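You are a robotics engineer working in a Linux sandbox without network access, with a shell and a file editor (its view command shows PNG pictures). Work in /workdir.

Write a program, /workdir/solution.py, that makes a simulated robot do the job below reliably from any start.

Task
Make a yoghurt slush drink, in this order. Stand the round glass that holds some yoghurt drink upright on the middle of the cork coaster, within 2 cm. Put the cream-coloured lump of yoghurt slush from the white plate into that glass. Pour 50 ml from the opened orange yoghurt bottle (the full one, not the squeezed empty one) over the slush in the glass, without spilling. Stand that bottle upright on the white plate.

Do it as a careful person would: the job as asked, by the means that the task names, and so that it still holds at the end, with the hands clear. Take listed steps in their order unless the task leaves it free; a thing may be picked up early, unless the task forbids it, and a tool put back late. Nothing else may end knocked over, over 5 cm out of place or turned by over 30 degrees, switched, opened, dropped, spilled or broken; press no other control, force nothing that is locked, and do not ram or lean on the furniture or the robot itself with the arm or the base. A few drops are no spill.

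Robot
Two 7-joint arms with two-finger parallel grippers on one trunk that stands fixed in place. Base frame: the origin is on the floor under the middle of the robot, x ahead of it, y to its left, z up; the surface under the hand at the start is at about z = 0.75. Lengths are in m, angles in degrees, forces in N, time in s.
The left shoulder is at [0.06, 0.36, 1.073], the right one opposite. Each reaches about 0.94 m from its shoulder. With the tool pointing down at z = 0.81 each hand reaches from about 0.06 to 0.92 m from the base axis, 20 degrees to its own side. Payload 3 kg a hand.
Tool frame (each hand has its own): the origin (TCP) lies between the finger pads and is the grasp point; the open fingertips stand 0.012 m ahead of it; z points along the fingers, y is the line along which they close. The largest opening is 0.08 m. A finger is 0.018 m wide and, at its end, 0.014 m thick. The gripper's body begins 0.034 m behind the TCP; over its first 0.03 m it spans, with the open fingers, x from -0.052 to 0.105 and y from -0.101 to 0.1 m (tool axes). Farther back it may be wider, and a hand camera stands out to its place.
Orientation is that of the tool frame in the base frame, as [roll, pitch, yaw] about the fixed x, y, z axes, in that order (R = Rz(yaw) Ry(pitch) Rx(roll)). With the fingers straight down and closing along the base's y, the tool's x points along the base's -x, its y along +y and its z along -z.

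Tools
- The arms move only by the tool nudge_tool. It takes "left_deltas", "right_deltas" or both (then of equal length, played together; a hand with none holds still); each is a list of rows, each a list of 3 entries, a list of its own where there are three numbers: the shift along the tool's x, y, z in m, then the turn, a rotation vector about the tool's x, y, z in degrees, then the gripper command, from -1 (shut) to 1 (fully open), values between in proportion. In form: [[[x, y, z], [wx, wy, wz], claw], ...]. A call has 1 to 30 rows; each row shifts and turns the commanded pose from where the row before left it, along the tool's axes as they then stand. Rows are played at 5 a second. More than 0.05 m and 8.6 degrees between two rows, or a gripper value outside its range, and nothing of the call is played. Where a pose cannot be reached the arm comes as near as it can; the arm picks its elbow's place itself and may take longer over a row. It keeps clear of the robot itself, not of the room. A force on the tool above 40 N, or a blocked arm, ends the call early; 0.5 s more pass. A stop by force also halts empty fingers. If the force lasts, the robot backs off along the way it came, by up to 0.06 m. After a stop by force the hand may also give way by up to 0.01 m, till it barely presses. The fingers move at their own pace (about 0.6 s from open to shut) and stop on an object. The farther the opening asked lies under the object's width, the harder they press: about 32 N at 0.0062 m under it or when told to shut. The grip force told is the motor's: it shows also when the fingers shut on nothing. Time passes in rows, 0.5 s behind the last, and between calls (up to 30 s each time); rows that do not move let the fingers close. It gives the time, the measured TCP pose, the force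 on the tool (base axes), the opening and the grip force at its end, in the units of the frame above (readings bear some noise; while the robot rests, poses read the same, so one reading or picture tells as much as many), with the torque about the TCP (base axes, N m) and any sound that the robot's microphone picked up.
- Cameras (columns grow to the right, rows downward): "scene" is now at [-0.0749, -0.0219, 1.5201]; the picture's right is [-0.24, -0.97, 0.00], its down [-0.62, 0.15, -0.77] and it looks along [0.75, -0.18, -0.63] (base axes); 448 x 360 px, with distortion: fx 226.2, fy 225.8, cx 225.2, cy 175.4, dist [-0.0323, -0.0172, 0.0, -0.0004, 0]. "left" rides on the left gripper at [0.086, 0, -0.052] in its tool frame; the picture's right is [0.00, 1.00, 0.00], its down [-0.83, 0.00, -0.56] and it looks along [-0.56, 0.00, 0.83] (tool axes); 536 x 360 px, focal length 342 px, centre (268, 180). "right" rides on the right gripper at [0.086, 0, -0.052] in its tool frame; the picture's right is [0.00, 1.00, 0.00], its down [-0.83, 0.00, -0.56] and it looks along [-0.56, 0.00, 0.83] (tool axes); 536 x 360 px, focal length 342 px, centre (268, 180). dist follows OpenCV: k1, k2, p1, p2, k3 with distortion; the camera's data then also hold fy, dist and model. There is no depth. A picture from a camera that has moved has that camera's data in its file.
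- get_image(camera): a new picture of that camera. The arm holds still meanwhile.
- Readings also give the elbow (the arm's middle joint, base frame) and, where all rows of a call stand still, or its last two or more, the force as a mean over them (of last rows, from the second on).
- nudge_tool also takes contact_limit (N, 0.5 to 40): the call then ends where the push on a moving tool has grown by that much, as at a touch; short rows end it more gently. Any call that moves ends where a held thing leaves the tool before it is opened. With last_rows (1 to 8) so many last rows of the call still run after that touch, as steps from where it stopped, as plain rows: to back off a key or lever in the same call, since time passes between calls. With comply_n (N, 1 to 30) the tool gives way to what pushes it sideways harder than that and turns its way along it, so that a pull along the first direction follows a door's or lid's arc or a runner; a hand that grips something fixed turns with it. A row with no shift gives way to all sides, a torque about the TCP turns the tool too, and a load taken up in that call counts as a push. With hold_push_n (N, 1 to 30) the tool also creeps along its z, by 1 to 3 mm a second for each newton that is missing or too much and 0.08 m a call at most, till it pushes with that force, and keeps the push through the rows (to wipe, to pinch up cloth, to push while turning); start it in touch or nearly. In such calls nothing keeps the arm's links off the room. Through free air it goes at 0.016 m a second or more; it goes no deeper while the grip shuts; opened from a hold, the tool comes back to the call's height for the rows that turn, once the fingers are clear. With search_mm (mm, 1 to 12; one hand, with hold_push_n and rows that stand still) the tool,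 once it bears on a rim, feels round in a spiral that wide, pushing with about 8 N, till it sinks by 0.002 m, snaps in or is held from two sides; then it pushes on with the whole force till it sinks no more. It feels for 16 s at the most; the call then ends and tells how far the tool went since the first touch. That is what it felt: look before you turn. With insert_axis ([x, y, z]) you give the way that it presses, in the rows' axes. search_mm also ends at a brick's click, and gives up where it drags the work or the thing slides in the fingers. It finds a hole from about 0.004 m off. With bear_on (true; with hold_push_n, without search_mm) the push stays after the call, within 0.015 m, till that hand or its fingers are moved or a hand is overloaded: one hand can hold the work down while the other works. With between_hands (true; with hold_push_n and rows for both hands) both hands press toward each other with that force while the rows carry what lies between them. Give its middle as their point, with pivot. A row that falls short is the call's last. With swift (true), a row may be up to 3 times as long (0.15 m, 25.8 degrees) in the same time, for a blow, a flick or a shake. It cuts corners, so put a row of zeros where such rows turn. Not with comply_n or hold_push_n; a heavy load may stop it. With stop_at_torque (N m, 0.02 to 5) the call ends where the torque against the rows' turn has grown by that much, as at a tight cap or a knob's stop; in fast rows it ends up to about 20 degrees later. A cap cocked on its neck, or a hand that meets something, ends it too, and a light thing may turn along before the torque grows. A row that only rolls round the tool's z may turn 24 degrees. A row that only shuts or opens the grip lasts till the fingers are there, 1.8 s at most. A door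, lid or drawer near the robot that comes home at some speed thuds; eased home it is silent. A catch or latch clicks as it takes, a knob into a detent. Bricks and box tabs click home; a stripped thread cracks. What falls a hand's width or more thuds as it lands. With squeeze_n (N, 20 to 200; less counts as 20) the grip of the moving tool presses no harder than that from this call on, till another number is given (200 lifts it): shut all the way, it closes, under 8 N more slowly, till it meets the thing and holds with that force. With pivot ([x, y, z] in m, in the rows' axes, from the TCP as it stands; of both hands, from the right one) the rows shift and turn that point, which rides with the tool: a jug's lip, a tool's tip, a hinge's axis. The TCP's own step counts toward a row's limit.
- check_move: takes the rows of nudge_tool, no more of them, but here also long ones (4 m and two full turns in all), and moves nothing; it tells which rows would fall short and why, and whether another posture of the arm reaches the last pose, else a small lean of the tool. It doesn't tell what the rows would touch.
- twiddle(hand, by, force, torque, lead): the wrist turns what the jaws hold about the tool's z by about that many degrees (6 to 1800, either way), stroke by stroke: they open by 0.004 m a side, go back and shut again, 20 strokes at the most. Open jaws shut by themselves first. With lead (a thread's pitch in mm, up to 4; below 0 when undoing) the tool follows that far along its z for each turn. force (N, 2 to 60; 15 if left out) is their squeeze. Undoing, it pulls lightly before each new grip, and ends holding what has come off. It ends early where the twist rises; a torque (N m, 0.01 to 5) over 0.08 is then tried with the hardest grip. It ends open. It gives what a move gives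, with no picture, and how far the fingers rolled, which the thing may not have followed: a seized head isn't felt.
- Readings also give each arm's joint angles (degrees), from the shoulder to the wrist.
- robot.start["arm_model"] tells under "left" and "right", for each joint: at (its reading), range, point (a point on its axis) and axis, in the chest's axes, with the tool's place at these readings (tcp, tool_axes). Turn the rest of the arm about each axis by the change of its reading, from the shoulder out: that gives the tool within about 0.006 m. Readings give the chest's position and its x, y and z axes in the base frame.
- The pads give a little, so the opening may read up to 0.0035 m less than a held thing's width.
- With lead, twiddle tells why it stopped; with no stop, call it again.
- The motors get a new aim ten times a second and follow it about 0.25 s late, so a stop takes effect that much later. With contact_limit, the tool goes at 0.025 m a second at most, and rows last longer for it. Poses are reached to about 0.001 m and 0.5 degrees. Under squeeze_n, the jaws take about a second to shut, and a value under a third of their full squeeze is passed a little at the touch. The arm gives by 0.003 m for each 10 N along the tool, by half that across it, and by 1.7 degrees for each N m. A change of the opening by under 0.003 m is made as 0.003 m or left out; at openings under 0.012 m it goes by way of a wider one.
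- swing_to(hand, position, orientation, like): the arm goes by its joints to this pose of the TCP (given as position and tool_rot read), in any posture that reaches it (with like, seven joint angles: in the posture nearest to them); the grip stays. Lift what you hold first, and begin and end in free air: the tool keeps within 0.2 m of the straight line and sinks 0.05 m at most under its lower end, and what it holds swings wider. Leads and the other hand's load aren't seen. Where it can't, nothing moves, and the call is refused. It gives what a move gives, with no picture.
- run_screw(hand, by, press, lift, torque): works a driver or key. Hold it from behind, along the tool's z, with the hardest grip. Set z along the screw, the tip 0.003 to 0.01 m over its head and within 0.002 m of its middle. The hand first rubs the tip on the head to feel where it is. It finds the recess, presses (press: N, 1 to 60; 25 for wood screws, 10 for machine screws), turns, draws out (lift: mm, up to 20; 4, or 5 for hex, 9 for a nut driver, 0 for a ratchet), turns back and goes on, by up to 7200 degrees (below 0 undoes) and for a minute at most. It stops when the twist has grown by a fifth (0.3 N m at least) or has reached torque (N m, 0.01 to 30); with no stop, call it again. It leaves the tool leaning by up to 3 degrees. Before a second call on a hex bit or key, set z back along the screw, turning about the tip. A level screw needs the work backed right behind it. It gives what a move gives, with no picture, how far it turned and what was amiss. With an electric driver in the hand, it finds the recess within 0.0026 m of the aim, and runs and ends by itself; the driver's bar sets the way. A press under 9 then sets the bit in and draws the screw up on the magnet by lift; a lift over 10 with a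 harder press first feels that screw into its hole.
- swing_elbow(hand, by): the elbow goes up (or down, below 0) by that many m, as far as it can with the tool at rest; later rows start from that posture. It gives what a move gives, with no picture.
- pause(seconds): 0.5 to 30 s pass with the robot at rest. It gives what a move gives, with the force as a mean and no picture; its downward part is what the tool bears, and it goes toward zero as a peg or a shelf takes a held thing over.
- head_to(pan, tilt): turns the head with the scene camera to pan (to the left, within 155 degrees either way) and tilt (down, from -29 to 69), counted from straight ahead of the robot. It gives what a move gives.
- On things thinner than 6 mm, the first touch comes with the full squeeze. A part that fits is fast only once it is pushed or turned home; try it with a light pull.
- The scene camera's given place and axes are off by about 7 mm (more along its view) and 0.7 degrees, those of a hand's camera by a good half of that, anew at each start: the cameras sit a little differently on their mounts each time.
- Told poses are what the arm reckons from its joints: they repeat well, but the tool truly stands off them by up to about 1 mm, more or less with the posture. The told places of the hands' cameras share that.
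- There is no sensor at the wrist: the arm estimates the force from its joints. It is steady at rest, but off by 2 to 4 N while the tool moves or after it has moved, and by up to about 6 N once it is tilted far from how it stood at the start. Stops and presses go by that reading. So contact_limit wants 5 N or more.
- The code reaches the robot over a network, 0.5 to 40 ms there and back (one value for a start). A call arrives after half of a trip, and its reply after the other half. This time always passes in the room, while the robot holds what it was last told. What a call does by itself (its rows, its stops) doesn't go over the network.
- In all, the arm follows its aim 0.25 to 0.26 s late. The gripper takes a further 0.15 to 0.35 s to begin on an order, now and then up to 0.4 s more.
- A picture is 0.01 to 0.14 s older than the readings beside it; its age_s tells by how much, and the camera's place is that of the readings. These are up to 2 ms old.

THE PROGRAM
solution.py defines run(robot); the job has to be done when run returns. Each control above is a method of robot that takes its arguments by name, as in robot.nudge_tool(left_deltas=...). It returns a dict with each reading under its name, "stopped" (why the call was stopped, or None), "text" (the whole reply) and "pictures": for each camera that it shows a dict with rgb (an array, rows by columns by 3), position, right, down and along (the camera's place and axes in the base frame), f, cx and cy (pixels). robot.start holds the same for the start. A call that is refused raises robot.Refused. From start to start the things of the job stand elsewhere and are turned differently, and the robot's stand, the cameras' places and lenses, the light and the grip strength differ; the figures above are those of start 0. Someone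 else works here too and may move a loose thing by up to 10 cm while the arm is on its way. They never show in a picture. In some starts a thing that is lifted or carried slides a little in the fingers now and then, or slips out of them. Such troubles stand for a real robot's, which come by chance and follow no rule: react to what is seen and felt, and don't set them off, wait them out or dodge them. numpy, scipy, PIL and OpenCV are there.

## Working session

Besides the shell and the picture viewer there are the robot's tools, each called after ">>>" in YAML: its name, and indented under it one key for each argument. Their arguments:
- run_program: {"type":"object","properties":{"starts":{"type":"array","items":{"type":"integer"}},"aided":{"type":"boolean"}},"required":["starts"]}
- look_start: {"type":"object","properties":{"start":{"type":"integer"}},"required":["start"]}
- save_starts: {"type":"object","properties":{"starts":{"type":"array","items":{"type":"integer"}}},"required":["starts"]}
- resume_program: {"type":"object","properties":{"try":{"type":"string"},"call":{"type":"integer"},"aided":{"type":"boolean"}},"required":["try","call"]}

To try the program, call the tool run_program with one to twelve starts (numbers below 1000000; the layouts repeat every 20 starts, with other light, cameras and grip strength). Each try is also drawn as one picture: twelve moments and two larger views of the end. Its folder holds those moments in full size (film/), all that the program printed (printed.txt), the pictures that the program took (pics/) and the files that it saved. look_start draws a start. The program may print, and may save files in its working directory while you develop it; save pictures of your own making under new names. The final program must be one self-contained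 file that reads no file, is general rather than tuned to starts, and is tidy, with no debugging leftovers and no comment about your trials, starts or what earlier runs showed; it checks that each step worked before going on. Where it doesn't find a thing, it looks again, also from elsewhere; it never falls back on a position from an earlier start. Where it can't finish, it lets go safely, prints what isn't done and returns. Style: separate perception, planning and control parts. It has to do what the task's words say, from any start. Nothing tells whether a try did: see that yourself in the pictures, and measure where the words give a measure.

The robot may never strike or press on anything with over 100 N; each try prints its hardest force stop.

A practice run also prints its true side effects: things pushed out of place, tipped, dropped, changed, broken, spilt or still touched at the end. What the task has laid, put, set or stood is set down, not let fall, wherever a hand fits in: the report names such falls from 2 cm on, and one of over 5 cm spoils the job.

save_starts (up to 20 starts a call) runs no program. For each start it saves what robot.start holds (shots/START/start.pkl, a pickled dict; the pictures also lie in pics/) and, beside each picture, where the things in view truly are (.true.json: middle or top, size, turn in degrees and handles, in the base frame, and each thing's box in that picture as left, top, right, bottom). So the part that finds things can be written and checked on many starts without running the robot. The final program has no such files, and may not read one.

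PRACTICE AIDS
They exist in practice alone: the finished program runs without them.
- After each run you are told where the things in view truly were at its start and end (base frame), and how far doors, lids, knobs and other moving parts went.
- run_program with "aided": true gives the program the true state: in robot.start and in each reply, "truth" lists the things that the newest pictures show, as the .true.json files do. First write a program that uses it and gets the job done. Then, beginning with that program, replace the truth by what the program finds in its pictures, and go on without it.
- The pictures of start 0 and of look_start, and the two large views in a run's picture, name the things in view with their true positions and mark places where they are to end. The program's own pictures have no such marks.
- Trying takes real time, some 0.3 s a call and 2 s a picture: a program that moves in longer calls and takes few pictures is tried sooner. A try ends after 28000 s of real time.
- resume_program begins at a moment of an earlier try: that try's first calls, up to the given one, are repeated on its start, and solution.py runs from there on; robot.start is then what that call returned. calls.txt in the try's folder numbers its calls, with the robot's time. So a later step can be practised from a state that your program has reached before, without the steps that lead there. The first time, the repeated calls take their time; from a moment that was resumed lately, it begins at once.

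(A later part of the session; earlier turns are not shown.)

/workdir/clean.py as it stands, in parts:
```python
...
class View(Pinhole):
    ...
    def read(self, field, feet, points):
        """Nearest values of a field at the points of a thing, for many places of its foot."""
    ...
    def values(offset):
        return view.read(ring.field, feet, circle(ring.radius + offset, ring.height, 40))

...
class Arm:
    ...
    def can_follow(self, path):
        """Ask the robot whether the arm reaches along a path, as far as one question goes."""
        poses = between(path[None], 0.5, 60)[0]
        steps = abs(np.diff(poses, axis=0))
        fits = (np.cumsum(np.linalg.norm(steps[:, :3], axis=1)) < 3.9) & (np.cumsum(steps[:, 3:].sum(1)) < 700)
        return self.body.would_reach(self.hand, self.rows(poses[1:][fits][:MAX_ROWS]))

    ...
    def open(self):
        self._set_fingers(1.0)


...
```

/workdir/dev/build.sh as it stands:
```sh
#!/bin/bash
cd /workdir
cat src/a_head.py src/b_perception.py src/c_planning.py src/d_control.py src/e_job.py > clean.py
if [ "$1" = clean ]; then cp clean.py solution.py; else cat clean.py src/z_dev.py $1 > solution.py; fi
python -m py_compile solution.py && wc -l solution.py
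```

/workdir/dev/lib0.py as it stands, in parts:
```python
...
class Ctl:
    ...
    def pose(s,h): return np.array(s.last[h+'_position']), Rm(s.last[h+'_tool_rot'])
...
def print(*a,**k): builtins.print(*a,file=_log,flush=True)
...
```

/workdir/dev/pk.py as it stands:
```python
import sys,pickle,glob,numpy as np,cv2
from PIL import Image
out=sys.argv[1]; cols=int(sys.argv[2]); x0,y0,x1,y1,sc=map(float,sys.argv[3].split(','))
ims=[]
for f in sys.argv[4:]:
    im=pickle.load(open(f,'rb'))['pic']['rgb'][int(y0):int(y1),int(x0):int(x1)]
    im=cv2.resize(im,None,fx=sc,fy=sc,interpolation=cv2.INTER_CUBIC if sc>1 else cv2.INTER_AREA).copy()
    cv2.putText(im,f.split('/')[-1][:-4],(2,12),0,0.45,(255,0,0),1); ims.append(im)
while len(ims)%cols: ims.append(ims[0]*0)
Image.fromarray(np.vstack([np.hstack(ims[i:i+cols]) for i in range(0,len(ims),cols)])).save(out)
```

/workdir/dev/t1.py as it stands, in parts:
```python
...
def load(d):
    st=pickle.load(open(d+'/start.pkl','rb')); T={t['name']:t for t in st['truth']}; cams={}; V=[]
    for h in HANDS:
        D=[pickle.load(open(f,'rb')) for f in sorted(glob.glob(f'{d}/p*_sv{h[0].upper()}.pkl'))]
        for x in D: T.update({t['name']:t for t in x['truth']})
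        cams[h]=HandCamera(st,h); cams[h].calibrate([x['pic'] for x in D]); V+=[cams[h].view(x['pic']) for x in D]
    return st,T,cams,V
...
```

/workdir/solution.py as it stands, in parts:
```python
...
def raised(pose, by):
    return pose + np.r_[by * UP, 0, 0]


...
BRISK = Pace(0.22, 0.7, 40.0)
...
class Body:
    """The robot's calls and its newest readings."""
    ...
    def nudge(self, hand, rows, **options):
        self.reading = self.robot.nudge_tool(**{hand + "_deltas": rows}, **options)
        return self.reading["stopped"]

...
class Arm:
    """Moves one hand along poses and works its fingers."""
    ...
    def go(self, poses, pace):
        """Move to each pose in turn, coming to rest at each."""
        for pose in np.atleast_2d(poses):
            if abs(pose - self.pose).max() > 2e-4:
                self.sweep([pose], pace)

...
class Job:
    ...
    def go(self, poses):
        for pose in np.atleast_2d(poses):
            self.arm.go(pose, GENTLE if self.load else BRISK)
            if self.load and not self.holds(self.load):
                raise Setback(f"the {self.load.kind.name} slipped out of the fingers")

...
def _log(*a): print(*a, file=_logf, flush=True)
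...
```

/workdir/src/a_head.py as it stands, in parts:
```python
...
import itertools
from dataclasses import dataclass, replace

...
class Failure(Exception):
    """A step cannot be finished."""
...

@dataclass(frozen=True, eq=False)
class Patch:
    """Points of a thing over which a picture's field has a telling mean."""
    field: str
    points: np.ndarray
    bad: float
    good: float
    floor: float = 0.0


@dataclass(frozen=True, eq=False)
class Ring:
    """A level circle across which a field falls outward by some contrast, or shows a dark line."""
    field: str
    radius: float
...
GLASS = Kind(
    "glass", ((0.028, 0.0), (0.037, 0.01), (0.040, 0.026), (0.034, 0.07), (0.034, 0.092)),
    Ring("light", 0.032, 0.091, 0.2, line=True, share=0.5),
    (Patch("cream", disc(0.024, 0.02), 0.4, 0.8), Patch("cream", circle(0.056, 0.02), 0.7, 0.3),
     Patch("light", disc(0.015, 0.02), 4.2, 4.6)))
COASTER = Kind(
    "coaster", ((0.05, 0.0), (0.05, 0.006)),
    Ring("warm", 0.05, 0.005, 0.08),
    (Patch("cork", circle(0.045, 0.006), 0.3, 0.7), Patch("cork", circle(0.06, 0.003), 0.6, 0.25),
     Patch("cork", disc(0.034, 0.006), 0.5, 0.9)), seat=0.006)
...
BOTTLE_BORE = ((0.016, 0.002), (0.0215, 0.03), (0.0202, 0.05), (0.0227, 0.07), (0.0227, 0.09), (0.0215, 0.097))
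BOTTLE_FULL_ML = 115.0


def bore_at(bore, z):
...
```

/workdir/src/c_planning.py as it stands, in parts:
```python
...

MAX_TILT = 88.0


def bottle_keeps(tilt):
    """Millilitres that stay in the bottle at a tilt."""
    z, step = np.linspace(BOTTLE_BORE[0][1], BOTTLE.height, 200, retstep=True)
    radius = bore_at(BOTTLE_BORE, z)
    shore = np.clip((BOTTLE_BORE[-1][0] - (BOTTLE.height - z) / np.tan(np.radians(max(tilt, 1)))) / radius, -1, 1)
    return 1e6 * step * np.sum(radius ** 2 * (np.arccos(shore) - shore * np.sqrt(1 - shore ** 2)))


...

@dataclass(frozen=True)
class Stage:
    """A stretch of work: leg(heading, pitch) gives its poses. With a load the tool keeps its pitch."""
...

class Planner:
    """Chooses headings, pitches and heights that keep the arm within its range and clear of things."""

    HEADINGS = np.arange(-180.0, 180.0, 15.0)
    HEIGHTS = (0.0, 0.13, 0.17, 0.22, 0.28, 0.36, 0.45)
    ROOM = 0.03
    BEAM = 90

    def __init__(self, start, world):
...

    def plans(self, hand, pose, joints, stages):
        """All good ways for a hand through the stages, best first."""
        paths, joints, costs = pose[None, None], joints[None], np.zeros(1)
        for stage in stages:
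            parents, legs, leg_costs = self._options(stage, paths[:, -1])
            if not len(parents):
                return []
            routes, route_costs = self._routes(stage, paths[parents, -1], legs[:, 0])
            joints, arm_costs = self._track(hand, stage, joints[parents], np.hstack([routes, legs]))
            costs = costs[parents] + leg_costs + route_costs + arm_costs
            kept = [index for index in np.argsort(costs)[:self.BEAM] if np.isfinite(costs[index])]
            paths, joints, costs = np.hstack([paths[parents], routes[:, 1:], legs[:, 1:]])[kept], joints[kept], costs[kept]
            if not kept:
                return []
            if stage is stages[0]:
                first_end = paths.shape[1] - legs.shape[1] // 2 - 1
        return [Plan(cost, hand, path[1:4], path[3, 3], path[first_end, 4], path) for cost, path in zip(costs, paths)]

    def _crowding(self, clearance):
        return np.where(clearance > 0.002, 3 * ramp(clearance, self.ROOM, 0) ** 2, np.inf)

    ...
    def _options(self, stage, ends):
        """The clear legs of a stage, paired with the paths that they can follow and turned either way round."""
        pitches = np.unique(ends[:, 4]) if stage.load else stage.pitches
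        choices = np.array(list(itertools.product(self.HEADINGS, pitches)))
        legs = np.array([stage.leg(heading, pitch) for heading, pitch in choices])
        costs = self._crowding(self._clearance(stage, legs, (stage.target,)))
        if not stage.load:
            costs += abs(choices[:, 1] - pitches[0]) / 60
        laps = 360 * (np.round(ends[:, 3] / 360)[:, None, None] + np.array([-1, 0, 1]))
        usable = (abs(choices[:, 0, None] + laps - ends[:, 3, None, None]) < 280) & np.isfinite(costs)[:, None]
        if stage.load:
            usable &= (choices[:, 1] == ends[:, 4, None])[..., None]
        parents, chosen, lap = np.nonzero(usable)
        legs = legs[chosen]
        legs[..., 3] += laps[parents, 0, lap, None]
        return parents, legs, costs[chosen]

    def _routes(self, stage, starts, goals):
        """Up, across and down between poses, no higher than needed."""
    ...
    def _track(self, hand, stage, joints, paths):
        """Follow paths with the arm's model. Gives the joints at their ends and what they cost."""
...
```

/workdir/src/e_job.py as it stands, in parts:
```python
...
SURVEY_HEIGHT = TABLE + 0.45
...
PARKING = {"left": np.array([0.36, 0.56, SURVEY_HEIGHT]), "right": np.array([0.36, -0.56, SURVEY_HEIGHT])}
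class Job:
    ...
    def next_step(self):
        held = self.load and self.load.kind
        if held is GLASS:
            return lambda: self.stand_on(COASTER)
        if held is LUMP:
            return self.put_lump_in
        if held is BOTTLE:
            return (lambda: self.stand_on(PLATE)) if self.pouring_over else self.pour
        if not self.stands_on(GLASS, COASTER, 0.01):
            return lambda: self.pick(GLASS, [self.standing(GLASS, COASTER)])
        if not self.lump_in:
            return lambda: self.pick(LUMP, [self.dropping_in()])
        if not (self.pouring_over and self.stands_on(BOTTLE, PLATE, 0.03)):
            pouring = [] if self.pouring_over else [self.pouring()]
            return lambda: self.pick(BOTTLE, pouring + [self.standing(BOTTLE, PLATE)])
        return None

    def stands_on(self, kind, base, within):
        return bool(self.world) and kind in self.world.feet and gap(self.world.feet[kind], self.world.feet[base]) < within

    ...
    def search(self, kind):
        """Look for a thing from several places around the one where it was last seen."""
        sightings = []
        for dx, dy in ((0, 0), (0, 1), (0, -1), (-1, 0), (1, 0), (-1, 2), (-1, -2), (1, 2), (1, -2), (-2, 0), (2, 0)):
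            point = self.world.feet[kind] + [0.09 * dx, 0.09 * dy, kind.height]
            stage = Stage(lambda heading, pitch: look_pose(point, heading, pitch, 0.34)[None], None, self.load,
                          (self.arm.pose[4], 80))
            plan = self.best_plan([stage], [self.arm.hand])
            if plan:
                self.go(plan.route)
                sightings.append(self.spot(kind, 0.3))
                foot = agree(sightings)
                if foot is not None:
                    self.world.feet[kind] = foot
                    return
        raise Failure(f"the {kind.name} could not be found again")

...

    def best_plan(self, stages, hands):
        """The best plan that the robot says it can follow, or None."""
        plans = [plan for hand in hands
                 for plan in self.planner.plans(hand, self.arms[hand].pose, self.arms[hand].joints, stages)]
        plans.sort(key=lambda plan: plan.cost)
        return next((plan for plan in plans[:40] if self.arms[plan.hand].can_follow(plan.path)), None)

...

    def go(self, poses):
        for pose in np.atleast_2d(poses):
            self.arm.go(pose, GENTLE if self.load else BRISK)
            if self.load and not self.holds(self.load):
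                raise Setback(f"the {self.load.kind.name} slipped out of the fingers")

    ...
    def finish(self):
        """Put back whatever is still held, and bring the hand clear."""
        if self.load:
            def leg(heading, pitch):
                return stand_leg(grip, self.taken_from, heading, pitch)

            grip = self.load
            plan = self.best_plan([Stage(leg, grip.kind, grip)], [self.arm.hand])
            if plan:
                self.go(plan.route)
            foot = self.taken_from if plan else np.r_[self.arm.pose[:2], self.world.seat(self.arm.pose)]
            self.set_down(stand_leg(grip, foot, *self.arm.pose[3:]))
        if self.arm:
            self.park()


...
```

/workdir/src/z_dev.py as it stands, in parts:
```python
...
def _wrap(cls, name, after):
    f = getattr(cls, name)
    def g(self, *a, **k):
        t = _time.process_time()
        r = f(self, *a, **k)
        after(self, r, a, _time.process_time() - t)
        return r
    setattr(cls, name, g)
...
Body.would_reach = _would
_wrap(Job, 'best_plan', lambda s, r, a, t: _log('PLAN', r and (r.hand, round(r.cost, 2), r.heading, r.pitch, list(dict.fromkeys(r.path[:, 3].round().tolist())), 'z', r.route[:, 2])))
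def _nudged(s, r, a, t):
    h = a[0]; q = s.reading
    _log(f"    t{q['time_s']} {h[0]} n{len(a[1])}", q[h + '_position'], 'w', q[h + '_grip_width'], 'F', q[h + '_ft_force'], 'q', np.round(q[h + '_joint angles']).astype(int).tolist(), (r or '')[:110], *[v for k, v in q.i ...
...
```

```bash
cd /workdir; cat > dev/tr.py <<'E'
import sys,pickle,numpy as np
np.set_printoptions(precision=4,suppress=True,linewidth=200)
run=sys.argv[1]; names=sys.argv[2].split(',')
for n in sys.argv[3:]:
    d=pickle.load(open(f'{run}/p{int(n):02d}.pkl','rb')); h=d['hand']
    print(n,h,np.array(d['read'][h+'_position']),d['read'][h+'_tool_rot'],d['read'][h+'_grip_width'])
    for k,t in d['truth'].items():
        if any(x in k for x in names): print('    ',{a:b for a,b in t.items() if a not in('box','boxes')})
E
python dev/tr.py runs/008_start0 lump,round 22 23 24 25 26; python dev/pk.py pics/a.png 3 100,100,436,360,1.3 runs/008_start0/p2[3-6].pkl runs/008_start13/p2[4-5].pkl
```

```text
22 right [ 0.4765 -0.2546  0.9592] [179.9, -0.4, -119.8] 0.0802
     {'name': 'round glass', 'centre': [0.581, 0.001, 0.802], 'size': [0.081, 0.08, 0.092], 'yaw': -60.0, 'tilt': 0, 'foot_top_z': [0.756, 0.848]}
     {'name': 'lump of yoghurt slush', 'centre': [0.49, -0.23, 0.777], 'size': [0.059, 0.058, 0.042], 'yaw': -90.0, 'tilt': 0, 'foot_top_z': [0.756, 0.798]}
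23 right [ 0.4915 -0.2305  0.8295] [-179.8, 0.2, -120.3] 0.0802
     {'name': 'round glass', 'centre': [0.581, 0.001, 0.802], 'size': [0.081, 0.08, 0.092], 'yaw': -60.0, 'tilt': 0, 'foot_top_z': [0.756, 0.848]}
     {'name': 'lump of yoghurt slush', 'centre': [0.49, -0.23, 0.777], 'size': [0.059, 0.058, 0.042], 'yaw': -90.0, 'tilt': 0, 'foot_top_z': [0.756, 0.798]}
24 right [ 0.5755 -0.024   1.0072] [-180.0, 0.1, -104.8] 0.0578
     {'name': 'round glass', 'centre': [0.581, 0.001, 0.802], 'size': [0.081, 0.08, 0.092], 'yaw': -60.0, 'tilt': 0, 'foot_top_z': [0.756, 0.848]}
     {'name': 'lump of yoghurt slush', 'centre': [0.576, -0.024, 1.002], 'size': [0.059, 0.058, 0.042], 'yaw': -75.0, 'tilt': 0, 'foot_top_z': [0.981, 1.023]}
25 right [0.5826 0.0017 0.9131] [180.0, 0.0, -104.9] 0.0578
     {'name': 'round glass', 'centre': [0.581, 0.001, 0.802], 'size': [0.081, 0.08, 0.092], 'yaw': -60.0, 'tilt': 0, 'foot_top_z': [0.756, 0.848]}
     {'name': 'lump of yoghurt slush', 'centre': [0.583, 0.002, 0.908], 'size': [0.059, 0.058, 0.042], 'yaw': -75.0, 'tilt': 0, 'foot_top_z': [0.887, 0.929]}
26 right [ 0.5753 -0.0245  1.0074] [180.0, 0.0, -104.9] 0.0798
     {'name': 'round glass', 'centre': [0.582, 0.013, 0.802], 'size': [0.081, 0.08, 0.092], 'yaw': -60.0, 'tilt': 0, 'foot_top_z': [0.756, 0.848]}
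     {'name': 'lump of yoghurt slush', 'centre': [0.58, 0.01, 0.783], 'size': [0.059, 0.058, 0.042], 'yaw': -50.0, 'tilt': 8, 'foot_top_z': [0.758, 0.808]}
```

View /workdir/pics/a.png

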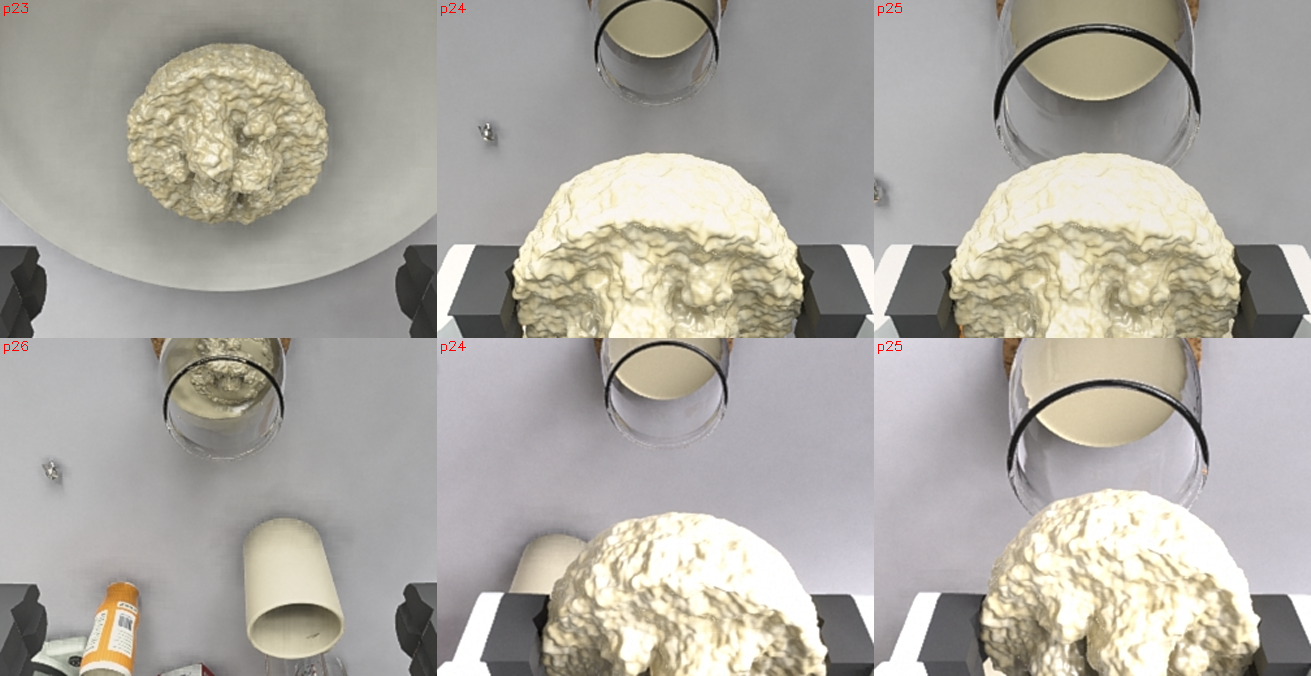

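```bash
cd /workdir; grep -n -E " (10[0-9]|11[0-9])\.[0-9] s" runs/008_start0/calls.txt; cp solution.py dev/solution_keep.py
cat > dev/x_drop.py <<'E'

def run(robot):
    body = Body(robot); arm = Arm(body, 'right'); arm.claw = -1.0
    def tell(tag):
        r = robot.get_image(camera='scene')
        t = {x['name']: x for x in r['truth']}
        _log(tag, body.reading['time_s'], body.reading['right_position'], body.reading['right_grip_width'], *[(t[k]['centre'], t[k]['tilt']) for k in ('round glass', 'lump of yoghurt slush') if k in t], [v for k, v in body.reading.items() if 'sound' in k or 'heard' in k])
    tell('start')
    arm.claw = 1.0
    for i in range(5):
        t=_time.time()
        body.nudge('right', [[[0,0,0],[0,0,0],1.0]]); tell('open'); _log(_time.time()-t)
    arm.go(raised(arm.pose,0.03),BRISK); tell('up')
E
dev/build.sh dev/x_drop.py
```

```text
68:68 103.8 s nudge_tool
69:69 103.9 s get_image
70:70 105.8 s nudge_tool
71:71 105.8 s get_image
72:72 111.6 s nudge_tool
73:73 113.1 s nudge_tool
74:74 114.2 s pause
75:75 115.3 s nudge_tool
76:76 116.8 s nudge_tool
77:77 116.8 s get_image
78:78 119.5 s check_move
1327 solution.py
```

>>> resume_program:
  try: "runs/008_start0"
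  call: 72
  aided: true

```text
start 0: the program ran to its end; ended at 117 s after 13 calls; force stops 0; side effects: none; picture: runs/009_start0/film.png
truly, at the start (base frame, m): round glass middle [0.852, -0.159, 0.796], turned -90.0 degrees; coaster middle [0.58, 0.002, 0.753], turned 48.0 degrees; lump of yoghurt slush middle [0.49, -0.23, 0.777], turned -90.0 degrees; opened yoghurt bottle middle [0.754, 0.256, 0.799], turned -10.0 degrees; side plate middle [0.49, -0.23, 0.76], turned -90.0 degrees; green ice cream ball middle [0.631, -0.388, 0.779], turned -50.0 degrees; blue ice cream ball middle [0.613, -0.42, 0.779], turned -10.0 degrees; green ice cream ball middle [0.668, -0.388, 0.779], turned -90.0 degrees; blue ice cream ball middle [0.63, -0.408, 0.767], turned 110.0 degrees; green ice cream ball middle [0.65, -0.395, 0.767], turned 70.0 degrees; small bowl middle [0.65, -0.42, 0.773], turned -90.0 degrees; green ice cream ball middle [0.628, -0.433, 0.767], turned 150.0 degrees; green ice cream ball middle [0.65, -0.42, 0.767], turned -90.0 degrees; blue ice cream ball middle [0.687, -0.421, 0.779], turned -130.0 degrees; mug middle [0.57, 0.245, 0.797], turned 110.0 degrees; green ice cream ball middle [0.671, -0.408, 0.767], turned 30.0 degrees
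truly, at the end (base frame, m): round glass middle [0.582, 0.013, 0.802], turned -60.0 degrees; coaster middle [0.58, 0.002, 0.753], turned 48.0 degrees; lump of yoghurt slush middle [0.578, 0.008, 0.781], turned -50.0 degrees; opened yoghurt bottle middle [0.754, 0.256, 0.799], turned -10.0 degrees; side plate middle [0.49, -0.23, 0.76], turned -90.0 degrees; crumpled foil lid middle [0.751, 0.082, 0.753], turned -38.0 degrees; mug middle [0.57, 0.245, 0.797], turned 110.0 degrees; foil lid of the white yoghurt bottle middle [0.879, -0.04, 0.846]; white yoghurt bottle middle [0.876, -0.041, 0.799], turned 110.0 degrees; foil lid of the dark blue yoghurt bottle middle [0.909, -0.098, 0.846]; dark blue yoghurt bottle middle [0.906, -0.098, 0.799], turned 99.0 degrees; tall glass middle [0.59, 0.35, 0.825], turned -90.0 degrees; foil lid of the frosted yoghurt bottle middle [0.939, -0.051, 0.846]; frosted yoghurt bottle middle [0.936, -0.051, 0.799], turned 100.0 degrees; syrup pump middle [0.918, 0.195, 0.959], slid to -0.0 (shut 0.0, open 0.013); paper straw middle [0.545, 0.48, 0.858], turned 145.0 degrees
truly, parts that move: syrup pump slides from 0 (shut) to 13 (open) mm: -0 at the start, -0 to -0 on the way, -0 at the end
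```

```bash
cd /workdir; cat runs/009_start0/log.txt | cut -c1-220; cat runs/009_start0/printed.txt
```

```text
start 111.6 [0.5832, 0.0013, 0.8638] 0.057 ([0.582, 0.001, 0.802], 0) ([0.583, 0.002, 0.856], 0) []
    t112.8 r n1 [0.5833, 0.0013, 0.8638] w 0.0798 F [-0.7, -0.3, 0.9] q [17, 32, 18, 108, -14, 43, -31] 
open 112.8 [0.5833, 0.0013, 0.8638] 0.0798 ([0.582, 0.013, 0.802], 0) []
11.126173734664917
    t113.5 r n1 [0.5833, 0.0013, 0.8638] w 0.0798 F [-0.7, -0.2, 1.0] q [17, 32, 18, 108, -14, 43, -31] 
open 113.5 [0.5833, 0.0013, 0.8638] 0.0798 ([0.582, 0.013, 0.802], 0) []
8.6011962890625
    t114.2 r n1 [0.5833, 0.0013, 0.8638] w 0.0798 F [-0.5, -0.3, 1.1] q [17, 32, 18, 108, -14, 43, -31] 
open 114.2 [0.5833, 0.0013, 0.8638] 0.0798 ([0.582, 0.013, 0.802], 0) []
9.842787981033325
    t115.0 r n1 [0.5833, 0.0013, 0.8638] w 0.0798 F [-0.7, -0.3, 1.0] q [17, 32, 18, 108, -14, 43, -31] 
open 115.0 [0.5833, 0.0013, 0.8638] 0.0798 ([0.582, 0.013, 0.802], 0) []
10.626370191574097
    t115.7 r n1 [0.5833, 0.0013, 0.8638] w 0.0798 F [-0.7, -0.2, 1.0] q [17, 32, 18, 108, -14, 43, -31] 
open 115.7 [0.5833, 0.0013, 0.8638] 0.0798 ([0.582, 0.013, 0.802], 0) []
11.691208600997925
    t116.8 r n3 [0.5829, 0.0018, 0.8938] w 0.0798 F [-0.1, 0.2, -1.6] q [17, 29, 19, 108, -13, 46, -32] 
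up 116.8 [0.5829, 0.0018, 0.8938] 0.0798 ([0.582, 0.013, 0.802], 0) []
```

```bash
cd /workdir; ls -l --time-style=full-iso runs/008_start13/p*.pkl | awk '{print $7,$9}' | cut -c1-8,19- | sed -n 14,40p; python - <<'E'
import re
p='src/c_planning.py'; s=open(p).read()
s=s.replace('''MAX_TILT = 88.0


def bottle_keeps''','''def bottle_keeps''')
old=s[s.index('@dataclass(frozen=True)\nclass Plan:'):s.index('class Planner:')]
s=s.replace(old,'''@dataclass(frozen=True, eq=False)
class Plan:
    """A heading and a pitch for each stage, and the path through all of them."""
    cost: float
    choices: np.ndarray
    path: np.ndarray

    @property
    def route(self):
        """The way to the first stage."""
        return self.path[1:4]


''')
old=s[s.index('    def plans(self'):s.index('    def _crowding')]
s=s.replace(old,'''    def plans(self, hand, pose, joints, stages):
        """All good ways for a hand through the stages, best first."""
        paths, choices, joints, costs = pose[None, None], np.zeros((1, 0, 2)), joints[None], np.zeros(1)
        for stage in stages:
            parents, options, legs, leg_costs = self._options(stage, paths[:, -1])
            if not len(parents):
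                return []
            routes, route_costs = self._routes(stage, paths[parents, -1], legs[:, 0])
            joints, arm_costs = self._track(hand, stage, joints[parents], np.hstack([routes, legs]))
            costs = costs[parents] + leg_costs + route_costs + arm_costs
            kept = [index for index in np.argsort(costs)[:self.BEAM] if np.isfinite(costs[index])]
            if not kept:
                return []
            paths = np.hstack([paths[parents], routes[:, 1:], legs[:, 1:]])[kept]
            choices = np.hstack([choices[parents], options[:, None]])[kept]
            joints, costs = joints[kept], costs[kept]
        return [Plan(*fields) for fields in zip(costs, choices, paths)]

''')
s=s.replace('''        legs = legs[chosen]
        legs[..., 3] += laps[parents, 0, lap, None]
        return parents, legs, costs[chosen]''','''        choices, legs = choices[chosen], legs[chosen]
        choices[:, 0] += laps[parents, 0, lap]
        legs[..., 3] += laps[parents, 0, lap, None]
        return parents, choices, legs, costs[chosen]''')
open(p,'w').write(s)
p='src/a_head.py'; s=open(p).read()
s=s.replace('from dataclasses import dataclass, replace','from dataclasses import dataclass')
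s=s.replace('BOTTLE_FULL_ML = 115.0\n','BOTTLE_FULL_ML = 115.0\nMAX_TILT = 88.0\n')
open(p,'w').write(s)
p='src/e_job.py'; s=open(p).read()
old=s[s.index('    def best_plan(self'):s.index('    def go(self, poses):')]
s=s.replace(old,'''    def plans(self, arm, stages):
        return self.planner.plans(arm.hand, arm.pose, arm.joints, stages)

    def best_plan(self, stages):
        """The best plan that the robot says it can follow, or None. After a no, unlike plans are tried first."""
        plans, refused = self.plans(self.arm, stages), []
        while plans and len(refused) < 15:
            plan = min(plans, key=lambda one: one.cost + sum(np.mean(one.choices == no.choices) for no in refused))
            if self.arm.can_follow(plan.path):
                return plan
            plans.remove(plan)
            refused.append(plan)
        return None

    def arms_for(self, stages):
        """The arms that could do these stages, best first."""
        if self.load:
            return [self.arm]
        plans = {arm: self.plans(arm, stages) for arm in self.arms.values()}
        able = [arm for arm in plans if plans[arm]]
        return sorted(able, key=lambda arm: plans[arm][0].cost + 0.3 * (arm is not self.arm))

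    def set_out(self, stages):
        """Go to where the first stage begins. Gives its heading and pitch."""
        for arm in self.arms_for(stages):
            if self.arm not in (None, arm):
                self.park()
            self.arm = arm
            plan = self.best_plan(stages) or (self.load and self.best_plan(stages[:1]))
            if plan:
                self.go(plan.route)
                return plan.choices[0]
        raise Failure(f"no clear way was found to work with the {stages[0].target.name}")

    def park(self):
        stage = Stage(lambda heading, pitch: np.r_[PARKING[self.arm.hand], heading, pitch][None], pitches=(90,))
        plan = self.best_plan([stage])
        self.go(plan.route if plan else np.r_[self.arm.pose[:2], SURVEY_HEIGHT, self.arm.pose[3:]])

''')
s=s.replace('self.best_plan([stage], [self.arm.hand])','self.best_plan([stage])').replace('self.best_plan([Stage(leg, grip.kind, grip)], [self.arm.hand])','self.best_plan([Stage(leg, grip.kind, grip)])')
s=s.replace('if not self.stands_on(GLASS, COASTER, 0.01):','if not self.stands_on(GLASS, COASTER, 0.016 if self.lump_in else 0.007):')
open(p,'w').write(s)
p='src/z_dev.py'; s=open(p).read()
old=s[s.index("_wrap(Job, 'best_plan'"):s.index('def _nudged')]
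s=s.replace(old,'''_wrap(Job, 'best_plan', lambda s, r, a, t: _log('PLAN', s.arm.hand, r and (float(round(r.cost, 2)), r.choices.tolist(), 'z', r.route[:, 2]), _time.strftime('%H:%M:%S')))
''')
open(p,'w').write(s)
E
dev/build.sh
```

```text
20:57:17 runs/008_start13/p14.pkl
20:57:18 runs/008_start13/p15.pkl
20:57:50 runs/008_start13/p16.pkl
20:57:52 runs/008_start13/p17.pkl
20:58:09 runs/008_start13/p18.pkl
20:58:12 runs/008_start13/p19.pkl
20:58:26 runs/008_start13/p20.pkl
20:58:26 runs/008_start13/p21.pkl
20:58:41 runs/008_start13/p22.pkl
20:58:44 runs/008_start13/p23.pkl
20:59:02 runs/008_start13/p24.pkl
20:59:07 runs/008_start13/p25.pkl
20:59:30 runs/008_start13/p26.pkl
1330 solution.py
```

>>> run_program:
  starts: [0,13]
  aided: true

```text
start 0: the program ran to its end; ended at 202 s after 120 calls; force stops 0; side effects: none; picture: runs/010_start0/film.png
truly, at the start (base frame, m): round glass middle [0.852, -0.159, 0.796], turned -90.0 degrees; coaster middle [0.58, 0.002, 0.753], turned 48.0 degrees; lump of yoghurt slush middle [0.49, -0.23, 0.777], turned -90.0 degrees; opened yoghurt bottle middle [0.754, 0.256, 0.799], turned -10.0 degrees; side plate middle [0.49, -0.23, 0.76], turned -90.0 degrees; green ice cream ball middle [0.631, -0.388, 0.779], turned -50.0 degrees; blue ice cream ball middle [0.613, -0.42, 0.779], turned -10.0 degrees; green ice cream ball middle [0.668, -0.388, 0.779], turned -90.0 degrees; blue ice cream ball middle [0.63, -0.408, 0.767], turned 110.0 degrees; green ice cream ball middle [0.65, -0.395, 0.767], turned 70.0 degrees; small bowl middle [0.65, -0.42, 0.773], turned -90.0 degrees; green ice cream ball middle [0.628, -0.433, 0.767], turned 150.0 degrees; green ice cream ball middle [0.65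, -0.42, 0.767], turned -90.0 degrees; blue ice cream ball middle [0.687, -0.421, 0.779], turned -130.0 degrees; mug middle [0.57, 0.245, 0.797], turned 110.0 degrees; green ice cream ball middle [0.671, -0.408, 0.767], turned 30.0 degrees
truly, at the end (base frame, m): round glass middle [0.578, 0.002, 0.802], turned -75.0 degrees; coaster middle [0.58, 0.002, 0.753], turned 48.0 degrees; opened yoghurt bottle middle [0.49, -0.231, 0.805], turned -101.0 degrees; side plate middle [0.49, -0.23, 0.76], turned -90.0 degrees; paper straw middle [0.545, 0.48, 0.858], turned 145.0 degrees; paper straw middle [0.592, 0.482, 0.858], turned 48.0 degrees; paper straw middle [0.572, 0.431, 0.858], turned -84.0 degrees; paper straw middle [0.598, 0.471, 0.858], turned 15.0 degrees; paper straw middle [0.6, 0.457, 0.858], turned -14.0 degrees; lid middle [0.735, 0.45, 0.981], turned -78.0 degrees; pint glass middle [0.569, 0.461, 0.825], turned -90.0 degrees
truly, parts that move: syrup pump slides from 0 (shut) to 13 (open) mm: -0 at the start, -0 to -0 on the way, -0 at the end; cold key of the frother slides from 0 (shut) to 2 (open) mm: -0 at the start, -0 to -0 on the way, -0 at the end; hot key of the frother slides from 0 (shut) to 2 (open) mm: -0 at the start, -0 to -0 on the way, -0 at the end
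Done; 48 ml were poured.

start 13: the program ran to its end; ended at 266 s after 176 calls; force stops 0; side effects: spilled 55 ml or g; something was spilt; picture: runs/010_start13/film.png
truly, at the start (base frame, m): round glass middle [0.802, -0.109, 0.796], turned -90.0 degrees; coaster middle [0.557, 0.023, 0.753], turned 174.0 degrees; lump of yoghurt slush middle [0.44, -0.18, 0.777], turned -90.0 degrees; opened yoghurt bottle middle [0.695, 0.401, 0.799], turned -83.0 degrees; side plate middle [0.44, -0.18, 0.76], turned -90.0 degrees; syrup pump middle [0.868, 0.245, 0.959], slid to -0.0 (shut 0.0, open 0.013); lid middle [0.685, 0.5, 0.981], turned -78.0 degrees; green ice cream ball middle [0.581, -0.338, 0.779], turned -50.0 degrees; green ice cream ball middle [0.618, -0.338, 0.779], turned -90.0 degrees; blue ice cream ball middle [0.563, -0.37, 0.779], turned -10.0 degrees; blue ice cream ball middle [0.637, -0.371, 0.779], turned -130.0 degrees; frother lid middle [0.86, 0.41, 0.898], turned -90.0 degrees; green ice cream ball middle [0.6, -0.345, 0.767], turned 70.0 degrees; small bowl middle [0.6, -0.37, 0.773], turned -90.0 degrees; green ice cream ball middle [0.618, -0.402, 0.779], turned -170.0 degrees; blue ice cream ball middle [0.58, -0.358, 0.767], turned 110.0 degrees
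truly, at the end (base frame, m): round glass middle [0.562, 0.024, 0.802], turned -67.0 degrees; coaster middle [0.557, 0.023, 0.753], turned 174.0 degrees; lump of yoghurt slush middle [0.566, 0.026, 0.794], turned 76.0 degrees; opened yoghurt bottle middle [0.441, -0.182, 0.805], turned 146.0 degrees; side plate middle [0.44, -0.18, 0.76], turned -90.0 degrees; paper straw middle [0.542, 0.532, 0.858], turned 48.0 degrees; paper straw middle [0.548, 0.521, 0.858], turned 15.0 degrees; paper straw middle [0.55, 0.507, 0.858], turned -14.0 degrees; lid middle [0.685, 0.5, 0.981], turned -78.0 degrees; pint glass middle [0.519, 0.511, 0.825], turned -90.0 degrees
truly, parts that move: syrup pump slides from 0 (shut) to 13 (open) mm: -0 at the start, -0 to -0 on the way, -0 at the end; blender drive turns from 0 (shut) to 180 (open) degrees: -0 at the start, -0 to -0 on the way, -0 at the end; cold key of the frother slides from 0 (shut) to 2 (open) mm: -0 at the start, -0 to -0 on the way, -0 at the end; hot key of the frother slides from 0 (shut) to 2 (open) mm: -0 at the start, -0 to -0 on the way, -0 at the end
Trying again: the right arm did not get through a move (stopped in row 9 (right hand): the held thing left the tool; the commanded pose is now the measured one).
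Trying again: the left arm did not get through a move (stopped in row 5 (left hand): the held thing left the tool; the commanded pose is now the measured one).
Trying again: the drink in the glass could not be seen.
Trying again: the opened bottle was not seen where it was expected.
Not done: pour 50 ml (29 ml were measured).
```

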